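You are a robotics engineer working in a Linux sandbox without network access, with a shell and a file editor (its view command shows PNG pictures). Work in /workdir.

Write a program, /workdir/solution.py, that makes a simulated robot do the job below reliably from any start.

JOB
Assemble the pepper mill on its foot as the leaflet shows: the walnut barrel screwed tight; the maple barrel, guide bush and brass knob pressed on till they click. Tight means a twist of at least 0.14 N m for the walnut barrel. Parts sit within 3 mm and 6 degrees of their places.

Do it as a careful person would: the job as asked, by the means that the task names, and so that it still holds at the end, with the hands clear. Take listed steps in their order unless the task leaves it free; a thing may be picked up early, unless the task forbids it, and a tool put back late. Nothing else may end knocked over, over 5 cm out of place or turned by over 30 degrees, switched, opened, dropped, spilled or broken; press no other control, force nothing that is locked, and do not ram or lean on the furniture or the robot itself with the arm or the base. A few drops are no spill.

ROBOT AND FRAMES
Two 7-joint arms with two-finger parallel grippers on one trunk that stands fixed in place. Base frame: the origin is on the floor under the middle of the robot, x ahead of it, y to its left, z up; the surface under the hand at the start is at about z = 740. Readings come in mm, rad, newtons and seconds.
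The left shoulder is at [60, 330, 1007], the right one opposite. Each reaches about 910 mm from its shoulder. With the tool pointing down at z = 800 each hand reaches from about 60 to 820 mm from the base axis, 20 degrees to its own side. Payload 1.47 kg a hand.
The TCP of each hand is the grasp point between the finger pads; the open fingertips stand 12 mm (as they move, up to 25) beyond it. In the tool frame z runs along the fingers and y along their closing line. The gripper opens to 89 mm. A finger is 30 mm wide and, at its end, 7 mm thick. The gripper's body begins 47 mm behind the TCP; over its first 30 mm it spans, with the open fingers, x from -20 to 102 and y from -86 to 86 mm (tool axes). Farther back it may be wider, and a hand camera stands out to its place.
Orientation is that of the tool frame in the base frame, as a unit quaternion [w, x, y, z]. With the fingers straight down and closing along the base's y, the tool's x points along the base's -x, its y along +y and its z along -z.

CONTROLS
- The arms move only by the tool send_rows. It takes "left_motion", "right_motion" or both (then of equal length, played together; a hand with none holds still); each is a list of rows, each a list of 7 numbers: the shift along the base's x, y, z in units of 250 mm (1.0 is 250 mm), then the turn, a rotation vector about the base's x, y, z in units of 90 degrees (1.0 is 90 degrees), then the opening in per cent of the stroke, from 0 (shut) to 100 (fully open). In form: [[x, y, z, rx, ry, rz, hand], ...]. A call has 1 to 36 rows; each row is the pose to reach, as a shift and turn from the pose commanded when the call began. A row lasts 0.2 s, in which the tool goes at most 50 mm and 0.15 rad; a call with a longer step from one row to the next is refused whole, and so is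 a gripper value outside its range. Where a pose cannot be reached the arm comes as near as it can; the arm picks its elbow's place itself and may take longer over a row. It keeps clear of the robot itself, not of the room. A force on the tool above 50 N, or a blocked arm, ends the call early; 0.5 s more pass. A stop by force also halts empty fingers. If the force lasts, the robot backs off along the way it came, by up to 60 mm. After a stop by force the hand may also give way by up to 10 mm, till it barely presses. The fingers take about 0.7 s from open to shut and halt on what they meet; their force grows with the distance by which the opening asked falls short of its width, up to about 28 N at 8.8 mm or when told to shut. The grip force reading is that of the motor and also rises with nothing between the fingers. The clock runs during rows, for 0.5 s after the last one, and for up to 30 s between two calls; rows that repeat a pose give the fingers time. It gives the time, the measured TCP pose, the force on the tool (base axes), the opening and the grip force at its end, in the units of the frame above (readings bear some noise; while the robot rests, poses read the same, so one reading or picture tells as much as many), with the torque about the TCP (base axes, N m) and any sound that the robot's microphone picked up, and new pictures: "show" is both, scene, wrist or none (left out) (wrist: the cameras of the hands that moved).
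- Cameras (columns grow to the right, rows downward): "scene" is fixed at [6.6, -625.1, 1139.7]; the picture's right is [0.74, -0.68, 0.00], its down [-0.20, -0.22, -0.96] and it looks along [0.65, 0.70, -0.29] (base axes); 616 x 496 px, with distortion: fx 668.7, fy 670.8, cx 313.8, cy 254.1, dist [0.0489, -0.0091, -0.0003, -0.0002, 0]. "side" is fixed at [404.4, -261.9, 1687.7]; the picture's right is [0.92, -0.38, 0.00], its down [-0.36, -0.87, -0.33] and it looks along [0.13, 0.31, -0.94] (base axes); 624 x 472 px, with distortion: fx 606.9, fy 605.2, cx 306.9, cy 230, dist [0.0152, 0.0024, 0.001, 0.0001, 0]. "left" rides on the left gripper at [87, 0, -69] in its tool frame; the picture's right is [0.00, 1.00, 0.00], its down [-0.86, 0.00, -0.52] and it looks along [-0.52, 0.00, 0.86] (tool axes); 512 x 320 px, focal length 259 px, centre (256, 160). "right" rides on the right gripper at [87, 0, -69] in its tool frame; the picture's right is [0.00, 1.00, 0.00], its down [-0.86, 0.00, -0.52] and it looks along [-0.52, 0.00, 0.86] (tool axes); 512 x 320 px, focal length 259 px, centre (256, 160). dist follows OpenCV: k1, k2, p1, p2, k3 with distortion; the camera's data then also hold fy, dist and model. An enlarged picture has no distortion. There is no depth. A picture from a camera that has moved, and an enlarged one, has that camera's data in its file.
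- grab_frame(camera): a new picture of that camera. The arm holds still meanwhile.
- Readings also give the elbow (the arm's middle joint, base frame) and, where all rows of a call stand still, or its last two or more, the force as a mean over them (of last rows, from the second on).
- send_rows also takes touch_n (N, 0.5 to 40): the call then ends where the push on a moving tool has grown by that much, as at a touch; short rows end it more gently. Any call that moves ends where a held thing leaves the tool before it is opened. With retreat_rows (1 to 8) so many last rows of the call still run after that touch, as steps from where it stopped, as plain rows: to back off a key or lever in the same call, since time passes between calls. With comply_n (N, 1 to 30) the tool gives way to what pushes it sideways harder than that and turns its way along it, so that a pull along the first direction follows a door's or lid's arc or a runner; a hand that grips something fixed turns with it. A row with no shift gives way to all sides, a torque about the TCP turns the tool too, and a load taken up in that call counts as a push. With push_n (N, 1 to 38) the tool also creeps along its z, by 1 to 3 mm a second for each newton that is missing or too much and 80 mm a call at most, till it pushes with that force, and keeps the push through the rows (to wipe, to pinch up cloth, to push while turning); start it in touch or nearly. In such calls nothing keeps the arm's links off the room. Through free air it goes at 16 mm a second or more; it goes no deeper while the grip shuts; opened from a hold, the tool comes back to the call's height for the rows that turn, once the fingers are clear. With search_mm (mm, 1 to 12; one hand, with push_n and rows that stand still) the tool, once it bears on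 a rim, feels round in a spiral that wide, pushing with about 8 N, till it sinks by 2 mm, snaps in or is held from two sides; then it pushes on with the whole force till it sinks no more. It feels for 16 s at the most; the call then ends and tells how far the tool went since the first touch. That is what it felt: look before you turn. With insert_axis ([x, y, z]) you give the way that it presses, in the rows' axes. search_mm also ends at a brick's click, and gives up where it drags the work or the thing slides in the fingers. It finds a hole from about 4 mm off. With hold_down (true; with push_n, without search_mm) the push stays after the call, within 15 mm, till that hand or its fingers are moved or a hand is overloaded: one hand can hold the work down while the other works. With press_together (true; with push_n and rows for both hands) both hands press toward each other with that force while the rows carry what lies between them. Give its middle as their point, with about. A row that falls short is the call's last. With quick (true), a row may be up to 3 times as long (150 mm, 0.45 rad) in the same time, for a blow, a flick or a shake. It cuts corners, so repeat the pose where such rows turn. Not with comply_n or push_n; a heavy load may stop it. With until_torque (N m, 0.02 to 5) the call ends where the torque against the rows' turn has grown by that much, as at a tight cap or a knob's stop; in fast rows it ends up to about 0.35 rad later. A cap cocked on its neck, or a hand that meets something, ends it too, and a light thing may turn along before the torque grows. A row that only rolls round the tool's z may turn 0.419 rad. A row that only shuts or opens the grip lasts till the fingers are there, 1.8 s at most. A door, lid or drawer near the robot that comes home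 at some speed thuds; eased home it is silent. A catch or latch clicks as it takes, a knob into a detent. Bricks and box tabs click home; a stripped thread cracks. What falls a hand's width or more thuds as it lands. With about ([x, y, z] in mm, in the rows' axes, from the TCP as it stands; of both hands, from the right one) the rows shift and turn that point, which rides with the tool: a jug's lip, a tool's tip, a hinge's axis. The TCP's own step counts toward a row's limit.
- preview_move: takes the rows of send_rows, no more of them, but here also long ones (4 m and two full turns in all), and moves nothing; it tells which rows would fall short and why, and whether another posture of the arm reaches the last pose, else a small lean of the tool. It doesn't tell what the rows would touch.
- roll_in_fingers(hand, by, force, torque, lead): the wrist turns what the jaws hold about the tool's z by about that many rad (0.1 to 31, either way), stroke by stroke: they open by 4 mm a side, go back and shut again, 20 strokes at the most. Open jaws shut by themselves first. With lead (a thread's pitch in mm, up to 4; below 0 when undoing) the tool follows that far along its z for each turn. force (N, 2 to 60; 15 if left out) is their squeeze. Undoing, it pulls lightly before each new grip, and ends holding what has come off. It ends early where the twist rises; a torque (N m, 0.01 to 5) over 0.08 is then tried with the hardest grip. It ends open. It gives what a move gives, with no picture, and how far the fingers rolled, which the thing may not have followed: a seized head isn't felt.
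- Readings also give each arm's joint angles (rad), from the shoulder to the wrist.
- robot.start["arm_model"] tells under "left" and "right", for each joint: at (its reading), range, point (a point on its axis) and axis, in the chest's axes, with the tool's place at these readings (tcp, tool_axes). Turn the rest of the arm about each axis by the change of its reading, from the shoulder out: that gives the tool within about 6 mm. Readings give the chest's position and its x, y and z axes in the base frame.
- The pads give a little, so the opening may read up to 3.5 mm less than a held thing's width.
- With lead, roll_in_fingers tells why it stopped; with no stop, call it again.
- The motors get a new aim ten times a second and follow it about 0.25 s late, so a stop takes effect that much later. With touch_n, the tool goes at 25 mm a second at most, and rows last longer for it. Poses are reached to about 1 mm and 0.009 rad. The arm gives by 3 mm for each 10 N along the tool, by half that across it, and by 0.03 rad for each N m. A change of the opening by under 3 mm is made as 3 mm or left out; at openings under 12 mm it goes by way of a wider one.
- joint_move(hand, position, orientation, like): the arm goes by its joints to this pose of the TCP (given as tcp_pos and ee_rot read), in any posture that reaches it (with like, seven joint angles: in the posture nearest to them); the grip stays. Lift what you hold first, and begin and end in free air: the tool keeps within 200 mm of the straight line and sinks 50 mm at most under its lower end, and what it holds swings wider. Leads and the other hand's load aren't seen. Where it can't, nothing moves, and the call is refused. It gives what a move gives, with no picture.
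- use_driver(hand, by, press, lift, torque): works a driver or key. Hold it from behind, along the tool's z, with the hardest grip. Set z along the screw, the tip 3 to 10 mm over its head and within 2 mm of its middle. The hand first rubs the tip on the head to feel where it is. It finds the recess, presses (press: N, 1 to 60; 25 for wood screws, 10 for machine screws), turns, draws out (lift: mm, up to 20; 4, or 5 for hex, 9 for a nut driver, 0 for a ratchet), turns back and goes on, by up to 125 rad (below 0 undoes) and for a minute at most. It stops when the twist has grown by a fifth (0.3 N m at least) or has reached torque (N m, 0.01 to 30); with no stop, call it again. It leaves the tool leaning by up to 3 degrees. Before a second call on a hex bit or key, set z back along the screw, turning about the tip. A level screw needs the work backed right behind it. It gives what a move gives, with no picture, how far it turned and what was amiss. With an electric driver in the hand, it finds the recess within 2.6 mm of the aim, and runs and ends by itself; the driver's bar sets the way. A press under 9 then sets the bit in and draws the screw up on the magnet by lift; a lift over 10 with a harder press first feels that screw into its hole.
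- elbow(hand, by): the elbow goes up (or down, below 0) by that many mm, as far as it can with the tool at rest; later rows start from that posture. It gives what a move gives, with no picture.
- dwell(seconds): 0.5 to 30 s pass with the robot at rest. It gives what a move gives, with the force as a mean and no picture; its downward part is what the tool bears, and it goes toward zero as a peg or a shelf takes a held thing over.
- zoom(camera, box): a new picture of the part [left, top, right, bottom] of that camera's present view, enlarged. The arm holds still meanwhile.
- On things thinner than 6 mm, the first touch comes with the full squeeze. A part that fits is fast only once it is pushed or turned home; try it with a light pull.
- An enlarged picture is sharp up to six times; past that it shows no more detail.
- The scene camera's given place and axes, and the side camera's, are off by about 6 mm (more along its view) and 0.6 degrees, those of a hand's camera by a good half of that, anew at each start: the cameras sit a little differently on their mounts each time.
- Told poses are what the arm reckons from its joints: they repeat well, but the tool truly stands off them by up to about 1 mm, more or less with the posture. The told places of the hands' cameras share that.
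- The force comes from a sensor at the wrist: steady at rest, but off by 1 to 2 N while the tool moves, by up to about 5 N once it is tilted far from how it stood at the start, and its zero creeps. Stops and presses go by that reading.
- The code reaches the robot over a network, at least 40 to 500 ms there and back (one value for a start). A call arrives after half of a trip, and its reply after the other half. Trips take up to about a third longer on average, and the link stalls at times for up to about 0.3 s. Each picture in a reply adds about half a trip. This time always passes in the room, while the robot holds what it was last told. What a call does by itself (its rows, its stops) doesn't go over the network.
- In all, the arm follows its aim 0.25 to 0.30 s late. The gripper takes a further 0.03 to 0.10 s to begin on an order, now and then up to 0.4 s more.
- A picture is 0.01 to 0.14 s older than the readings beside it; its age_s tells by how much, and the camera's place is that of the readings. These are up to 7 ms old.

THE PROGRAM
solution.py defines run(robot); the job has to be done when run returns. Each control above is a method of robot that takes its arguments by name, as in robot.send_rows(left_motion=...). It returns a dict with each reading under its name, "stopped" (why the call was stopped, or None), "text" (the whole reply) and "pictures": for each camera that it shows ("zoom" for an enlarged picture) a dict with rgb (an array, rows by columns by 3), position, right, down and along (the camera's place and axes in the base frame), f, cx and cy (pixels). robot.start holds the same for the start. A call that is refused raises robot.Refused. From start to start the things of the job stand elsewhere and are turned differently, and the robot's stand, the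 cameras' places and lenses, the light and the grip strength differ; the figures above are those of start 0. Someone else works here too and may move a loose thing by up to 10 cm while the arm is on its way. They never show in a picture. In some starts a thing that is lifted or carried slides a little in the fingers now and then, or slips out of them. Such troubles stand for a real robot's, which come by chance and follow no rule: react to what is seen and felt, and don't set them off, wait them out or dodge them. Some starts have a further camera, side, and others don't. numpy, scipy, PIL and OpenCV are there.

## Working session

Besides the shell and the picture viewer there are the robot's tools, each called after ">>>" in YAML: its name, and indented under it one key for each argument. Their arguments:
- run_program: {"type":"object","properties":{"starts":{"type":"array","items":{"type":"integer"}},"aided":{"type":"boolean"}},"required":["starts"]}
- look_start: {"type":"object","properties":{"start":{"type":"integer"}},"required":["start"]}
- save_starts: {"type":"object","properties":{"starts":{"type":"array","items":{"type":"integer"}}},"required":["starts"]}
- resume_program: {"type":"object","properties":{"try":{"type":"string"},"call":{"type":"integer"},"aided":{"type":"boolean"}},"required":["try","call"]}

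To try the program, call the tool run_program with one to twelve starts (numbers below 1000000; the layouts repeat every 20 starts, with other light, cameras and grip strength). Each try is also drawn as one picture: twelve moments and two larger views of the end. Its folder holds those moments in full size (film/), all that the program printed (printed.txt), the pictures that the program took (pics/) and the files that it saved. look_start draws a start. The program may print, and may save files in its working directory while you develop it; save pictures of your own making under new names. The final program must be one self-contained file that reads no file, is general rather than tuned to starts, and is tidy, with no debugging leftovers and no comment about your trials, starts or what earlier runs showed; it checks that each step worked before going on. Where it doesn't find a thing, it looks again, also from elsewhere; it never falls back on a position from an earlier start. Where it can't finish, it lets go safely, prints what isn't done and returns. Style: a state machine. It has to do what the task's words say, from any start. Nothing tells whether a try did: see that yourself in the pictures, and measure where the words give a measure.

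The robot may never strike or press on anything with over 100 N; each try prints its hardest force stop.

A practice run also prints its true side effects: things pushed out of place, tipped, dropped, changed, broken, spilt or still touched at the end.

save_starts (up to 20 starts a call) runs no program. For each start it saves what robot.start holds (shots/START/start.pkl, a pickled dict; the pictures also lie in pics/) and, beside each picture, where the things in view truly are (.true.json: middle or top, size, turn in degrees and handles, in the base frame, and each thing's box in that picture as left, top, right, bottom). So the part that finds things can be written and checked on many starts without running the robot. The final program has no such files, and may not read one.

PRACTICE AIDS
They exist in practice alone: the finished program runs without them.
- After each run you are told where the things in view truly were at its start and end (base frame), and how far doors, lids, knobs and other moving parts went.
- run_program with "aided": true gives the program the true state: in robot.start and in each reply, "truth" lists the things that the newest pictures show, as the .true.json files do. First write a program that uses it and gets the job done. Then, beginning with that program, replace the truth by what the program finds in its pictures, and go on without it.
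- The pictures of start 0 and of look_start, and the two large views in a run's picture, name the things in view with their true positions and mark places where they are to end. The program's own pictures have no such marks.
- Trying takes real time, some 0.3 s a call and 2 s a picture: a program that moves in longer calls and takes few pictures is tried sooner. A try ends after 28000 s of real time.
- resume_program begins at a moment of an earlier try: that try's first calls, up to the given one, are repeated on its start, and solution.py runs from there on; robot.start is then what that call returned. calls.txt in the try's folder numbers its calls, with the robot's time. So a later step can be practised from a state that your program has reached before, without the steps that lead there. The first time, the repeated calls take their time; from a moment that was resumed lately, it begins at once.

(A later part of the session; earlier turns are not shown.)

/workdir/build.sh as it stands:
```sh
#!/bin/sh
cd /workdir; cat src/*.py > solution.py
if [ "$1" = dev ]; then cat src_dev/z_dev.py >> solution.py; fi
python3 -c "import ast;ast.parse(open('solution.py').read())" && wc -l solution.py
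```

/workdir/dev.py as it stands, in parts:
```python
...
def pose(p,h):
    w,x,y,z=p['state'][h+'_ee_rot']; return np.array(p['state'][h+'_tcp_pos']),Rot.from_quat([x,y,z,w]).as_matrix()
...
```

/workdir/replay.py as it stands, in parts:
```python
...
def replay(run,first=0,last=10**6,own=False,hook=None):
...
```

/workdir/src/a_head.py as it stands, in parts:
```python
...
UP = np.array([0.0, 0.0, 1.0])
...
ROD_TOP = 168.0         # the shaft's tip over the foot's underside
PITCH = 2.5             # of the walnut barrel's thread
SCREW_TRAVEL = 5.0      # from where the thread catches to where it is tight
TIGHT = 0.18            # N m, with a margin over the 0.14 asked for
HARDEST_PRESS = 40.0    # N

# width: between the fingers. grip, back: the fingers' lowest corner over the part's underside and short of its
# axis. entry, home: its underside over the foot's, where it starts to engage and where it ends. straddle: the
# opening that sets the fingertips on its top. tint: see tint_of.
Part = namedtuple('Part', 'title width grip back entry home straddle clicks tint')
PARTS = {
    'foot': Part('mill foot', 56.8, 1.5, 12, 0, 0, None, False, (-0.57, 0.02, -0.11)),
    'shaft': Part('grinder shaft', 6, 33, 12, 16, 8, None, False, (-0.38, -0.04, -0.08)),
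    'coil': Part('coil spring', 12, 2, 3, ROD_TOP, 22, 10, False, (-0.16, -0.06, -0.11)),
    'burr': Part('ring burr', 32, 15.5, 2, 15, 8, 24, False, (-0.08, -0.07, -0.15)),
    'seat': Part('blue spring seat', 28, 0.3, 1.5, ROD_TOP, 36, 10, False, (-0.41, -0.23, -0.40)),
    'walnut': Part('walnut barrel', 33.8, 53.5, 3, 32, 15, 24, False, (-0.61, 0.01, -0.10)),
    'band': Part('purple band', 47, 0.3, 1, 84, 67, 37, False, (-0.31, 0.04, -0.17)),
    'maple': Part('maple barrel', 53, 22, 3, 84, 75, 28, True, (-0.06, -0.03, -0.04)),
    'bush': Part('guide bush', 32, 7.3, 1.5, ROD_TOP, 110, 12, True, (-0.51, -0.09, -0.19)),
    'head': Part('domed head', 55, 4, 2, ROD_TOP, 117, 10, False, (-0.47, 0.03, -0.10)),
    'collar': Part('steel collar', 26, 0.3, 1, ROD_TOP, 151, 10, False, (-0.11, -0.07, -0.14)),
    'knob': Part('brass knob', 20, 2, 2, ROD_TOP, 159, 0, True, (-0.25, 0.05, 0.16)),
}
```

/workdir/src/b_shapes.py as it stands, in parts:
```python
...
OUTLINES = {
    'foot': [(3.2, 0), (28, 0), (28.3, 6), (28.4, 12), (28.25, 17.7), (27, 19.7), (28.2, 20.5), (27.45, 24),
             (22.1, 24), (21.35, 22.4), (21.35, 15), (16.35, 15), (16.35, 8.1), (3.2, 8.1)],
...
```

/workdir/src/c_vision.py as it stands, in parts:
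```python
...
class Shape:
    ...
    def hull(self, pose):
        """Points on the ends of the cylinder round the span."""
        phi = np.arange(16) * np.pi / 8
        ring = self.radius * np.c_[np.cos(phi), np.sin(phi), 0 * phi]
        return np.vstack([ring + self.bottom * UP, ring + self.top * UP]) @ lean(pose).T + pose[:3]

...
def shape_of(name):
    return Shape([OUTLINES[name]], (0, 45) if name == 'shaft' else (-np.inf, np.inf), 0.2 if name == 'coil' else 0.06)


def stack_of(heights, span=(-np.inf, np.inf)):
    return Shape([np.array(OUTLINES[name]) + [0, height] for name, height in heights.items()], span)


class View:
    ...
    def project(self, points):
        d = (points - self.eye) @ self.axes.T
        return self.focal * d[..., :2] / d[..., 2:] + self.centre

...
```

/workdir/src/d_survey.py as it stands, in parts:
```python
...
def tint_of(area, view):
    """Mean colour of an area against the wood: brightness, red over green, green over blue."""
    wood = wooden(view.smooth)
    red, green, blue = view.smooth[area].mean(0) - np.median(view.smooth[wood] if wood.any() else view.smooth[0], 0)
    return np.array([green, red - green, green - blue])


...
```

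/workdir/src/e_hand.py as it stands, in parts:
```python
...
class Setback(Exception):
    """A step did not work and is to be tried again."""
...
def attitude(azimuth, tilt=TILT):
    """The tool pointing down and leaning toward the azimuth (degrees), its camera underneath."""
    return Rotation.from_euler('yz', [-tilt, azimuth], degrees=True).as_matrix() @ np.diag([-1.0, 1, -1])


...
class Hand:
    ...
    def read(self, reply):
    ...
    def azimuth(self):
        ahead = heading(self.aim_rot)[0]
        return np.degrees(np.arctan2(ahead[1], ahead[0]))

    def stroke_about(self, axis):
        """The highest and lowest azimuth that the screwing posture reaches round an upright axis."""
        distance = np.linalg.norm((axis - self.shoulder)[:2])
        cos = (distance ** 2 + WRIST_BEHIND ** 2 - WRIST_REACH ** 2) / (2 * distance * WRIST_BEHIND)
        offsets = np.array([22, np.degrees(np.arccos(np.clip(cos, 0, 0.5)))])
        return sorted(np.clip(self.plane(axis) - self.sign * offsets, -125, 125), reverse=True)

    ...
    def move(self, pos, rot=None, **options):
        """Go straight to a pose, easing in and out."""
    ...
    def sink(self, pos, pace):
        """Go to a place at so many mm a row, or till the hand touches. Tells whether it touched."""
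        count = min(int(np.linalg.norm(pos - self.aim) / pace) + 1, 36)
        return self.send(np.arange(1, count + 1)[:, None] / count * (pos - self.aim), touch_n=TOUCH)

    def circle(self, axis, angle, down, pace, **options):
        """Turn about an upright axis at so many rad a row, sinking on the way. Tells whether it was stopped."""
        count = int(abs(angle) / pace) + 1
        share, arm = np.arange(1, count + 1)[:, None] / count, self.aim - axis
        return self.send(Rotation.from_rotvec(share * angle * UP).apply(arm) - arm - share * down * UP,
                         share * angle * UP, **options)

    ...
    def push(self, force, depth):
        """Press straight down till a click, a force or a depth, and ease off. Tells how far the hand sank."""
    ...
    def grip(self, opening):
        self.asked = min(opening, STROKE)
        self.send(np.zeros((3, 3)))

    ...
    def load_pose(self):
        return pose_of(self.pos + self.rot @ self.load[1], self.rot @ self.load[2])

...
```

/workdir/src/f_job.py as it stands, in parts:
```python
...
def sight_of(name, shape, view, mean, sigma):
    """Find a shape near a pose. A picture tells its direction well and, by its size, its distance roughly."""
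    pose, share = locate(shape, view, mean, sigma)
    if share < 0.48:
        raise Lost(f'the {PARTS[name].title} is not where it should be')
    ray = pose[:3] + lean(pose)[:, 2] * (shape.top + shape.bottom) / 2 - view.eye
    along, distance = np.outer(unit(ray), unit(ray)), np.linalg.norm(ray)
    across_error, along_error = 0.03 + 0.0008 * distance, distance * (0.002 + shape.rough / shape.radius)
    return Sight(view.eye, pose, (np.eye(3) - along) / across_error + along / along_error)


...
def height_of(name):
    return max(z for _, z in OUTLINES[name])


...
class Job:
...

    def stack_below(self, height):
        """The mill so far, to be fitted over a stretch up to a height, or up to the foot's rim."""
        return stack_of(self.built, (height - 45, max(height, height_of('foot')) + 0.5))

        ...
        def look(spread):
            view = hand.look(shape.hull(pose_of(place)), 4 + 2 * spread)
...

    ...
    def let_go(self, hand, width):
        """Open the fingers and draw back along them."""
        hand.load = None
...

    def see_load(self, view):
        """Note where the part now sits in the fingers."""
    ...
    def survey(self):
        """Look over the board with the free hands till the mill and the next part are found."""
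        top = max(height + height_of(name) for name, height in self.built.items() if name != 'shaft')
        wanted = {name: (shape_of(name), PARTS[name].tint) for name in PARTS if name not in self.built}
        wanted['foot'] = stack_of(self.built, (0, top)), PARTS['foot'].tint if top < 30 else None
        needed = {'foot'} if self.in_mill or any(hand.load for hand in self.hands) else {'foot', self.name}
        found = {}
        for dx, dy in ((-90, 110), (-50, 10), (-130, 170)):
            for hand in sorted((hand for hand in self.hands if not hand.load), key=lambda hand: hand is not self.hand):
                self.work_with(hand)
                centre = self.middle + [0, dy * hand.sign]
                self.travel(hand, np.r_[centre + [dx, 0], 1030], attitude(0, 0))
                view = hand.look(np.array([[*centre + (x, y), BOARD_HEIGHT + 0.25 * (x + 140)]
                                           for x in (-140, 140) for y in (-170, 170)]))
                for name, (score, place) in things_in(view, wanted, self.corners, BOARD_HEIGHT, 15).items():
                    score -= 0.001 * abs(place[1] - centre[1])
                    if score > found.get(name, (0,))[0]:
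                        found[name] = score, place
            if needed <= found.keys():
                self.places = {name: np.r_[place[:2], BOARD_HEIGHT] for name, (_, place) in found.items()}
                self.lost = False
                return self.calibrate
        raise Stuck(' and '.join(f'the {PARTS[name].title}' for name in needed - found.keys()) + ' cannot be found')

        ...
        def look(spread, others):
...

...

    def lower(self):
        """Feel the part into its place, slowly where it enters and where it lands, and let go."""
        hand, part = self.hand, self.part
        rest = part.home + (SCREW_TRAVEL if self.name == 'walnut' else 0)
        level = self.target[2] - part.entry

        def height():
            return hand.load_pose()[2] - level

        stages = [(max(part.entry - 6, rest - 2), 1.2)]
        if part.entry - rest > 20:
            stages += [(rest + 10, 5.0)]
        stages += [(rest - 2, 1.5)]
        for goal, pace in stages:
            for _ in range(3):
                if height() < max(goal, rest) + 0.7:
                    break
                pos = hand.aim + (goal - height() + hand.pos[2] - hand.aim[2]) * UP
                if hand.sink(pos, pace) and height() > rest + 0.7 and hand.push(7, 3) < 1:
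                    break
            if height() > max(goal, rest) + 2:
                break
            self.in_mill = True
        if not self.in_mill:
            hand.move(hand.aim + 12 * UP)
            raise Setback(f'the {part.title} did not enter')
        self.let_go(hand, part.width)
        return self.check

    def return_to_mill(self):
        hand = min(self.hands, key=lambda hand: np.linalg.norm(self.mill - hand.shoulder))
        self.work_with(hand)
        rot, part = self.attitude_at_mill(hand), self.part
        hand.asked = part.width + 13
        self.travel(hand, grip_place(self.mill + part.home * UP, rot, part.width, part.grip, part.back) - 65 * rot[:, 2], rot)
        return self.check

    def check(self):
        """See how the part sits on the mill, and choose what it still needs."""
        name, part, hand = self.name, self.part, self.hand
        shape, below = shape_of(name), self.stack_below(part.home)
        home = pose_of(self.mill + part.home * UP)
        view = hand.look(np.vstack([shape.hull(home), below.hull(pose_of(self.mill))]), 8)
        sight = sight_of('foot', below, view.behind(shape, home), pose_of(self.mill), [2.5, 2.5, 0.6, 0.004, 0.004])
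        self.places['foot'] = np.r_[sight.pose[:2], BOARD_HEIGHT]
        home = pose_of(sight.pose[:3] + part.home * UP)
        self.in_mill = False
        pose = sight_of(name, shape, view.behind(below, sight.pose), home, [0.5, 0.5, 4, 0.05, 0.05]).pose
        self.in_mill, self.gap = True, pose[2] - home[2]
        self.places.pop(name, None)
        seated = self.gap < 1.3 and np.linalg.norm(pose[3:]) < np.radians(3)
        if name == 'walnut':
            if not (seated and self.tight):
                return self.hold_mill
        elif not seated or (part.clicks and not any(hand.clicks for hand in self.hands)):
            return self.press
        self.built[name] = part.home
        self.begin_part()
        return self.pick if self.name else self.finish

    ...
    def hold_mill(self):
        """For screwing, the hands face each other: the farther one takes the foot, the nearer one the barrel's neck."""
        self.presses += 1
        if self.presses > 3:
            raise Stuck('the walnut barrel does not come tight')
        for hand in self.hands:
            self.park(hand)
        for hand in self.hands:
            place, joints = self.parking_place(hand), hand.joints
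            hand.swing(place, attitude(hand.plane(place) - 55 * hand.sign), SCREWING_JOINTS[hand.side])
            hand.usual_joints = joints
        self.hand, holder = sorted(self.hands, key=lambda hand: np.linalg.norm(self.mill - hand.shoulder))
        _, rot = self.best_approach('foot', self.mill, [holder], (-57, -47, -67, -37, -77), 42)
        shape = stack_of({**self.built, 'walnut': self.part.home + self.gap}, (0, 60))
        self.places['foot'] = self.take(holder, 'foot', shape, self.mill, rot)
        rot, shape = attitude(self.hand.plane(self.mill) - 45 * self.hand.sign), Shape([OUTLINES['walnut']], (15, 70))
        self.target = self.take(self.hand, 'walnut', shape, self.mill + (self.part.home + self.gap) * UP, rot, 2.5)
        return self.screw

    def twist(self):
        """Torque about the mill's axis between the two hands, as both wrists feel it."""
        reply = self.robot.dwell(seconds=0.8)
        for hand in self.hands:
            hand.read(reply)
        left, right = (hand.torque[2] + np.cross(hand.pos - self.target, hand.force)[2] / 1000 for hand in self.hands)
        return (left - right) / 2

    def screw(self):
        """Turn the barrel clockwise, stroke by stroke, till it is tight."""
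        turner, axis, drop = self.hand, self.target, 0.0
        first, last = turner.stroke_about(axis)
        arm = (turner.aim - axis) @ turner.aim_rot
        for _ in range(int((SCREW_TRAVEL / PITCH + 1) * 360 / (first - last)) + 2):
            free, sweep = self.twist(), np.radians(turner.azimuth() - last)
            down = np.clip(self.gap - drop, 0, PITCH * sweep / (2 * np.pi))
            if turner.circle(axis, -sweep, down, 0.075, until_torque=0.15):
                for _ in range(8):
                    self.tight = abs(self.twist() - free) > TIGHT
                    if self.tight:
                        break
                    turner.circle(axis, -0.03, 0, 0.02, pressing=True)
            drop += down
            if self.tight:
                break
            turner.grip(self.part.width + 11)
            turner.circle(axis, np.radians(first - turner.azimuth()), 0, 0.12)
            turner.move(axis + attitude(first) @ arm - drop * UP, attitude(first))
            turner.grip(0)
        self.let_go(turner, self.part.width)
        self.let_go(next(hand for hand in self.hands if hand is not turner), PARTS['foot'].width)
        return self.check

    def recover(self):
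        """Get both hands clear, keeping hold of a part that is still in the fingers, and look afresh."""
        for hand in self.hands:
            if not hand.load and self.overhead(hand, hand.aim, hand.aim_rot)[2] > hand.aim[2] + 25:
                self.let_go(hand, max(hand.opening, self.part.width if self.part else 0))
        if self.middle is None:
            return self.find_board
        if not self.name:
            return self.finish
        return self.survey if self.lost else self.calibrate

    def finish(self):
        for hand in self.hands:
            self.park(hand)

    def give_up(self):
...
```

View /workdir/tmp/s.png

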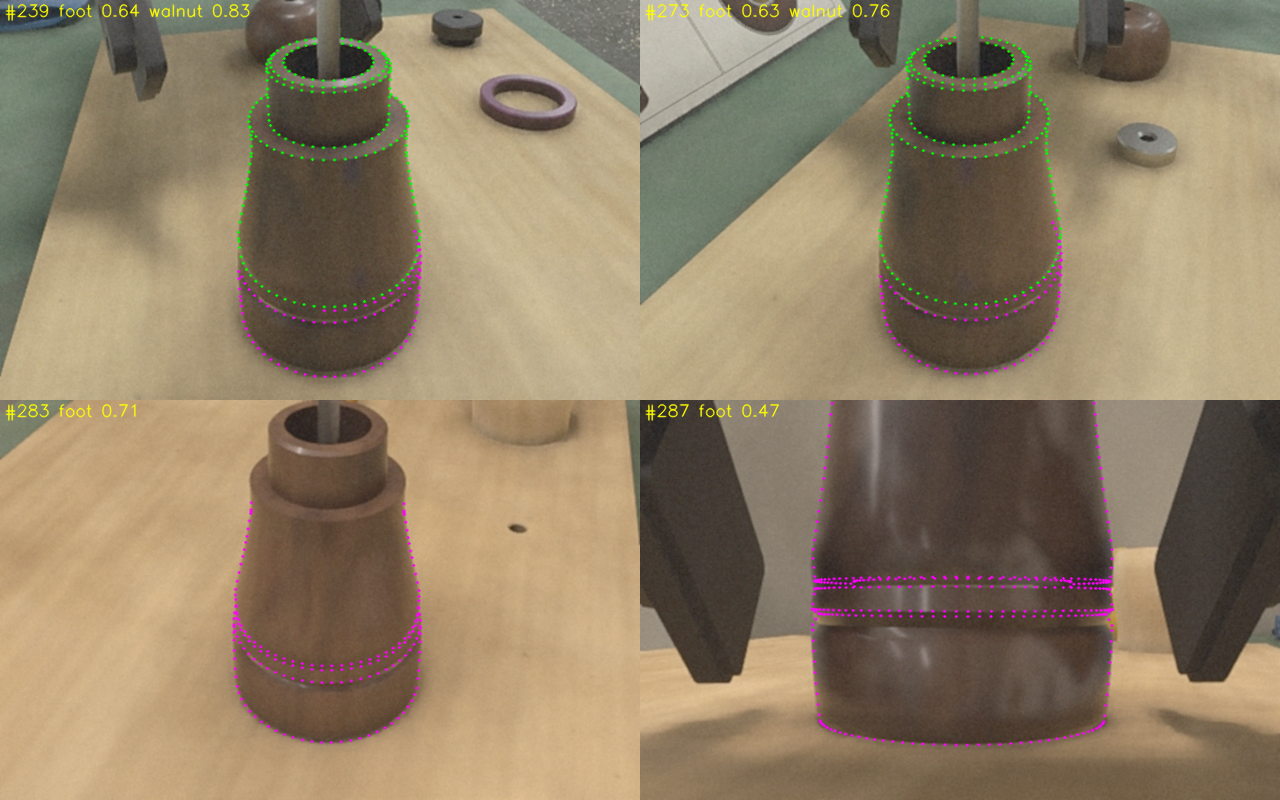

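```bash
cd /workdir && cat > t5.py <<'EOF'
import sys,numpy as np,cv2
from replay import replay
out=[]
def hook(i,name,shape,view,mean,pose,share,G):
    if i in (161,253,287):
        # rectify the plane through the axis facing the camera
        d=G['unit']((pose[:3]-view.eye)*[1,1,0]); side=np.cross(d,[0,0,1.])
        rows=[]
        for s in (-1,1):
            r=np.arange(22,32,.025); z=np.arange(30,-2,-.05)
            R,Z=np.meshgrid(r,z)
            D=np.linalg.norm((pose[:3]-view.eye)[:2]); c=R/D
            P=pose[:3]+(s*R*np.sqrt(1-c*c))[...,None]*side-(R*c)[...,None]*d+Z[...,None]*[0,0,1.]
            px=view.project(P).astype(np.float32)
            im=cv2.remap(np.clip(np.exp(view.image)-40,0,255),px[...,0],px[...,1],cv2.INTER_CUBIC)
            im=cv2.resize((255*(np.clip(im,0,255)/255)**.55).astype(np.uint8),None,fx=.5,fy=1)
            for zz in range(0,30,2): cv2.line(im,(0,int((30-zz)*20)),(12,int((30-zz)*20)),(255,255,0),1); cv2.putText(im,str(zz),(14,int((30-zz)*20)+4),0,.35,(255,255,0),1)
            o=np.array(G['OUTLINES']['foot']); cv2.polylines(im,[np.c_[(o[:,0]-22)*20,(30-o[:,1])*20].round().astype(np.int32)],False,(255,0,255),1)
            out.append(im)
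replay('017_start2',10**6,288,False,hook)
cv2.imwrite('/workdir/tmp/s.png',np.hstack(out)[...,::-1])
EOF
python3 t5.py >/dev/null 2>&1
```

```text
(no output)
```

View /workdir/tmp/s.png

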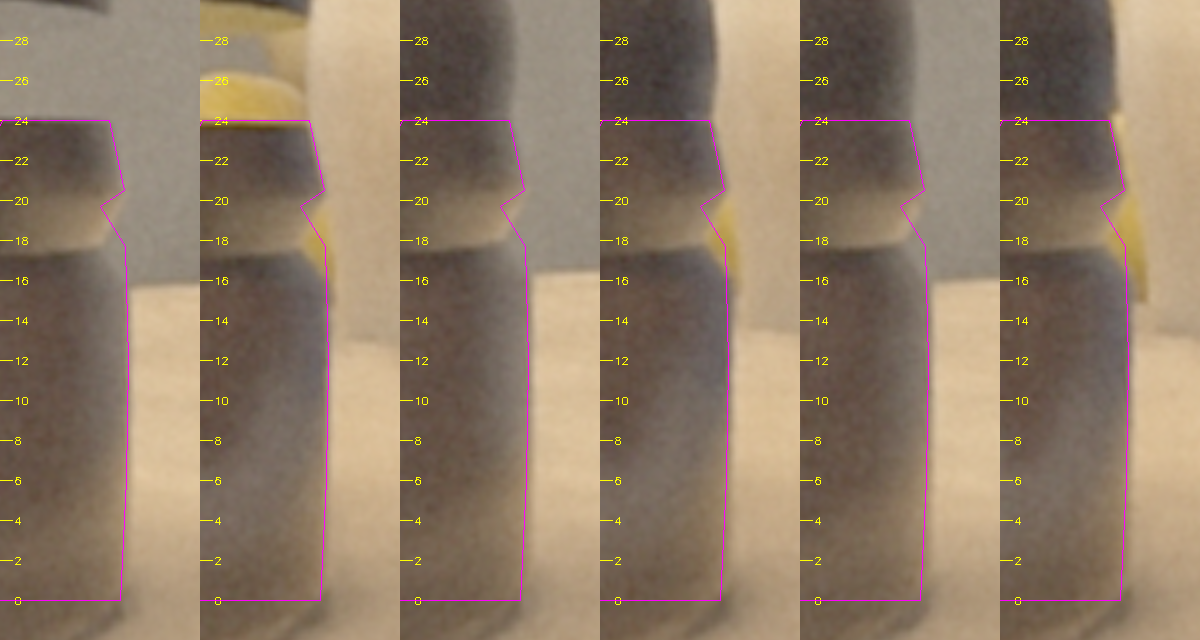

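```bash
cd /workdir && cat > ed.py <<'EOF'
def sub(path, old, new, count=1):
    path='/workdir/'+path
    s=open(path).read()
    assert old in s, (path, old)
    open(path,'w').write(s.replace(old,new,count))
def between(path, a, b, new):
    path='/workdir/'+path
    s=open(path).read()
    i=s.index(a); j=s.index(b,i)
    open(path,'w').write(s[:i]+new+s[j:])
EOF
python3 - <<'EOF'
from ed import *
sub('src/b_shapes.py',"(28.25, 17.7), (27, 19.7), (28.2, 20.5)","(28.3, 16.4), (27.2, 18), (28.2, 20.3)")
between('src/a_head.py',"# width: between","    'knob': Part(", '''# width: between the fingers. grip, back: the fingers' lowest corner over the part's underside and short of its
# axis. entry, rest, home: its underside over the foot's where it starts to engage, where its weight takes it and
# where it ends. straddle: the opening that sets the fingertips on its top. tint: see tint_of.
Part = namedtuple('Part', 'title width grip back entry rest home straddle clicks tint')
PARTS = {
    'foot': Part('mill foot', 56.8, 1.5, 12, 0, 0, 0, None, False, (-0.57, 0.02, -0.11)),
    'shaft': Part('grinder shaft', 6, 33, 12, 16, 8, 8, None, False, (-0.38, -0.04, -0.08)),
    'coil': Part('coil spring', 12, 2, 3, ROD_TOP, 22, 22, 10, False, (-0.16, -0.06, -0.11)),
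    'burr': Part('ring burr', 32, 15.5, 2, 15, 8, 8, 24, False, (-0.08, -0.07, -0.15)),
    'seat': Part('blue spring seat', 28, 0.3, 1.5, ROD_TOP, 36, 36, 10, False, (-0.41, -0.23, -0.40)),
    'walnut': Part('walnut barrel', 33.8, 53.5, 3, 32, 20, 15, 24, False, (-0.61, 0.01, -0.10)),
    'band': Part('purple band', 47, 0.3, 1, 84, 67, 67, 37, False, (-0.31, 0.04, -0.17)),
    'maple': Part('maple barrel', 53, 22, 3, 84, 83, 75, 28, True, (-0.06, -0.03, -0.04)),
    'bush': Part('guide bush', 32, 7.3, 1.5, ROD_TOP, 116, 110, 12, True, (-0.51, -0.09, -0.19)),
    'head': Part('domed head', 55, 4, 2, ROD_TOP, 117, 117, 10, False, (-0.47, 0.03, -0.10)),
    'collar': Part('steel collar', 26, 0.3, 1, ROD_TOP, 151, 151, 10, False, (-0.11, -0.07, -0.14)),
''')
sub('src/a_head.py',"2, 2, ROD_TOP, 159, 0, True","2, 2, ROD_TOP, 167, 159, 0, True")
sub('src/a_head.py',"SCREW_TRAVEL = 5.0      # from where the thread catches to where it is tight\n","")
between('src/f_job.py',"    def lower(self):","    def return_to_mill(self):",'''    def lower(self):
        """Feel the part into its place, slowly where it enters and where it lands, and let go."""
        hand, part = self.hand, self.part
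        level = self.target[2] - part.entry

        def height():
            return hand.load_pose()[2] - level

        def down_to(goal, pace):
            for _ in range(3):
                if height() < max(goal + 0.7, part.rest + 1.5):
                    return True
                touched = hand.sink(np.r_[hand.aim[:2], hand.pos[2] + max(goal, part.rest - 2) - height()], pace)
                if touched and height() > part.rest + 1.5 and hand.push(7, 3) < 1:
                    break
            return False

        landed = down_to(part.entry - 6, 1.2) and down_to(part.rest + 10, 5.0) and down_to(part.rest - 2, 1.5)
        if part.clicks and (landed or height() < part.rest + 3):
            hand.push(HARDEST_PRESS, height() - part.home + 1.5)
            if not hand.clicks:
                self.see_load(hand.look(shape_of(self.name).hull(hand.load_pose()), 6))
        if height() > part.entry - 2.5:
            hand.move(hand.aim + 12 * UP)
            raise Setback(f'the {part.title} did not enter')
        self.in_mill, self.gap = True, max(height(), part.home) - part.home
        self.let_go(hand, part.width)
        return self.check

''')
between('src/f_job.py',"    def twist(self):","    def recover(self):",'''    def screw(self):
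        """Turn the barrel clockwise, stroke by stroke, till it is tight."""
        turner, axis, drop = self.hand, self.target, 0.0
        first, last = turner.stroke_about(axis)
        arm = (turner.aim - axis) @ turner.aim_rot
        turns = (self.part.rest - self.part.home) / PITCH + 1
        for _ in range(int(turns * 360 / (first - last)) + 2):
            sweep = np.radians(turner.azimuth() - last)
            down = np.clip(self.gap - drop, 0, PITCH * sweep / (2 * np.pi))
            self.tight = turner.circle(axis, -sweep, down, 0.075, until_torque=0.14) and self.tighten()
            if self.tight:
                break
            drop += down
            turner.grip(self.part.width + 11)
            turner.circle(axis, np.radians(first - turner.azimuth()), 0, 0.12)
            turner.move(axis + attitude(first) @ arm - drop * UP, attitude(first))
            turner.grip(0)
        self.let_go(turner, self.part.width)
        self.let_go(self.other(turner), PARTS['foot'].width)
        return self.check

    def twist(self):
        """The clockwise torque on the barrel, as both wrists feel it."""
        reply, felt = self.robot.dwell(seconds=0.8), []
        for hand in (self.hand, self.other(self.hand)):
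            hand.read(reply)
            felt.append(hand.torque[2] + np.cross(hand.pos - self.target, hand.force)[2] / 1000)
        return (felt[0] - felt[1]) / 2

    def tighten(self):
        """Creep on from a fresh grip. Tells whether the twist rose to what is needed."""
        self.hand.grip(self.part.width + 11)
        free = self.twist()
        self.hand.grip(0)
        for _ in range(10):
            self.hand.circle(self.target, -0.025, 0, 0.02, pressing=True)
            if self.twist() - free > TIGHT:
                return True
        return False

''')
sub('src/f_job.py',"    def stack_below(self",'''    def other(self, hand):
        return self.hands[hand is self.hands[0]]

    def heights(self):
        """Of all parts in the mill, with the present one if it has been let go there."""
        return {**self.built, self.name: self.part.home + self.gap} if self.in_mill else self.built

    def stack_below(self''')
sub('src/f_job.py','''        top = max(height + height_of(name) for name, height in self.built.items() if name != 'shaft')
        wanted = {name: (shape_of(name), PARTS[name].tint) for name in PARTS if name not in self.built}
        wanted['foot'] = stack_of(self.built, (0, top)), PARTS['foot'].tint if top < 30 else None
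''','''        top = max(height + height_of(name) for name, height in self.heights().items() if name != 'shaft')
        wanted = {name: (shape_of(name), PARTS[name].tint) for name in PARTS if name not in self.heights()}
        wanted['foot'] = stack_of(self.heights(), (0, top)), PARTS['foot'].tint if top < 30 else None
''')
sub('src/f_job.py',"stack_of({**self.built, 'walnut': self.part.home + self.gap}, (0, 60))","stack_of(self.heights(), (0, 60))")
sub('src/f_job.py',"[0.5, 0.5, 4, 0.05, 0.05]).pose","[0.3, 0.3, 4, 0.05, 0.05]).pose")
sub('src/f_job.py',"self.gap < 1.3 and","self.gap < 1.8 and")
sub('src/f_job.py',"if share < 0.48:","if share < 0.45:")
EOF
./build.sh dev; grep -n "^16[0-9] \|^24[0-9] " runs/017_start1/calls.txt | head -30
```

```text
1240 solution.py
160:160 294.5 s send_rows
161:161 296.7 s send_rows
162:162 298.2 s send_rows
163:163 299.7 s send_rows
164:164 299.8 s zoom
165:165 301.7 s send_rows
166:166 305.0 s send_rows
167:167 309.2 s joint_move
168:168 313.8 s joint_move
169:169 316.7 s send_rows
240:240 463.7 s send_rows
241:241 465.1 s dwell
242:242 466.6 s send_rows
243:243 468.2 s send_rows
244:244 469.7 s send_rows
245:245 471.1 s send_rows
246:246 471.3 s zoom
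247:247 473.1 s send_rows
248:248 476.4 s send_rows
249:249 480.6 s joint_move
```

>>> run_program:
  starts: [2,3]
  aided: true

```text
start 2: the program ran to its end; ended at 1092 s after 532 calls; force stops 0; side effects: none; picture: runs/018_start2/film.png
truly, at the start (base frame, mm): mill foot middle [610.0, 105.0, 766.0], turned -90.0 degrees; grinder shaft middle [660.0, 200.0, 830.0], turned -90.0 degrees; coil spring middle [485.0, 195.0, 761.0], turned -90.0 degrees; ring burr middle [485.0, 285.0, 765.0], turned -90.0 degrees; blue spring seat middle [575.0, 205.0, 758.0], turned -90.0 degrees; purple band middle [485.0, 5.0, 758.0], turned -90.0 degrees; domed mill head middle [590.0, -90.0, 771.0], turned -90.0 degrees; steel collar middle [565.0, 0.0, 758.0], turned -90.0 degrees; walnut barrel middle [655.0, 0.0, 788.0], turned -90.0 degrees; maple barrel middle [655.0, 290.0, 775.0], turned -90.0 degrees; guide bush middle [485.0, -85.0, 762.0], turned -90.0 degrees; brass knob middle [565.0, 290.0, 763.0], turned -90.0 degrees; assembly board middle [570.0, 105.0, 747.0], turned -90.0 degrees
truly, at the end (base frame, mm): mill foot middle [610.0, 104.0, 766.0], turned -89.0 degrees; grinder shaft middle [610.0, 104.0, 838.0], turned -99.0 degrees; coil spring middle [610.0, 103.0, 783.0], turned -92.0 degrees; ring burr middle [610.0, 104.0, 773.0], turned -107.0 degrees; blue spring seat middle [610.0, 103.0, 794.0], turned -88.0 degrees; purple band middle [610.0, 103.0, 825.0], turned -76.0 degrees; domed mill head middle [610.0, 104.0, 888.0], turned -76.0 degrees; steel collar middle [610.0, 104.0, 909.0], turned -81.0 degrees; walnut barrel middle [610.0, 104.0, 804.0], turned -73.0 degrees; maple barrel middle [610.0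, 104.0, 850.0], turned -110.0 degrees; guide bush middle [610.0, 104.0, 872.0], turned -82.0 degrees; brass knob middle [610.0, 104.0, 923.0], turned -110.0 degrees; yellow cloth middle [595.0, 560.0, 762.0], its own corners [[538.0, 620.0, 741.0], [489.0, 519.0, 744.0], [674.0, 559.0, 741.0], [638.0, 672.0, 741.0]], 24% lying open; assembly board middle [570.0, 105.0, 747.0], turned -90.0 degrees
Setback: the domed head is not where it should be
Setback: the domed head is not where it should be
Setback: the domed head is not where it should be
Setback: the domed head is not where it should be
Setback: the mill foot is not where it should be
Setback: the mill foot is not where it should be
Setback: the mill foot is not where it should be
Setback: the mill foot is not where it should be
calls 532 robot time 1092.3

start 3: the program ran to its end; ended at 777 s after 406 calls; force stops 0; side effects: none; picture: runs/018_start3/film.png
truly, at the start (base frame, mm): mill foot middle [510.0, 105.0, 766.0], turned -90.0 degrees; grinder shaft middle [560.0, 200.0, 830.0], turned -90.0 degrees; coil spring middle [385.0, 195.0, 761.0], turned -90.0 degrees; ring burr middle [385.0, 285.0, 765.0], turned -90.0 degrees; blue spring seat middle [475.0, 205.0, 758.0], turned -90.0 degrees; purple band middle [385.0, 5.0, 758.0], turned -90.0 degrees; domed mill head middle [490.0, -90.0, 771.0], turned -90.0 degrees; steel collar middle [465.0, 0.0, 758.0], turned -90.0 degrees; walnut barrel middle [555.0, 0.0, 788.0], turned -90.0 degrees; maple barrel middle [555.0, 290.0, 775.0], turned -90.0 degrees; guide bush middle [385.0, -85.0, 762.0], turned -90.0 degrees; brass knob middle [465.0, 290.0, 763.0], turned -90.0 degrees; assembly board middle [470.0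, 105.0, 747.0], turned -90.0 degrees
truly, at the end (base frame, mm): mill foot middle [510.0, 107.0, 766.0], turned -90.0 degrees; grinder shaft middle [510.0, 107.0, 838.0], turned -102.0 degrees; coil spring middle [510.0, 106.0, 783.0], turned -95.0 degrees; ring burr middle [510.0, 107.0, 773.0], turned -111.0 degrees; blue spring seat middle [510.0, 106.0, 794.0], turned -90.0 degrees; purple band middle [510.0, 106.0, 825.0], turned -72.0 degrees; domed mill head middle [510.0, 107.0, 888.0], turned -75.0 degrees; steel collar middle [465.0, 0.0, 758.0], turned -90.0 degrees; walnut barrel middle [510.0, 107.0, 804.0], turned -73.0 degrees; maple barrel middle [510.0, 107.0, 850.0], turned -115.0 degrees; guide bush middle [510.0, 107.0, 872.0], turned -81.0 degrees; brass knob middle [465.0, 290.0, 763.0], turned -90.0 degrees; yellow cloth middle [495.0, 560.0, 762.0], its own corners [[438.0, 620.0, 741.0], [389.0, 519.0, 744.0], [573.0, 560.0, 741.0], [537.0, 672.0, 741.0]], 24% lying open; assembly board middle [470.0, 105.0, 747.0], turned -90.0 degrees
Setback: the domed head is not where it should be
Stuck: the domed head does not go home
Not done: domed head, steel collar, brass knob
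calls 406 robot time 777.3
```

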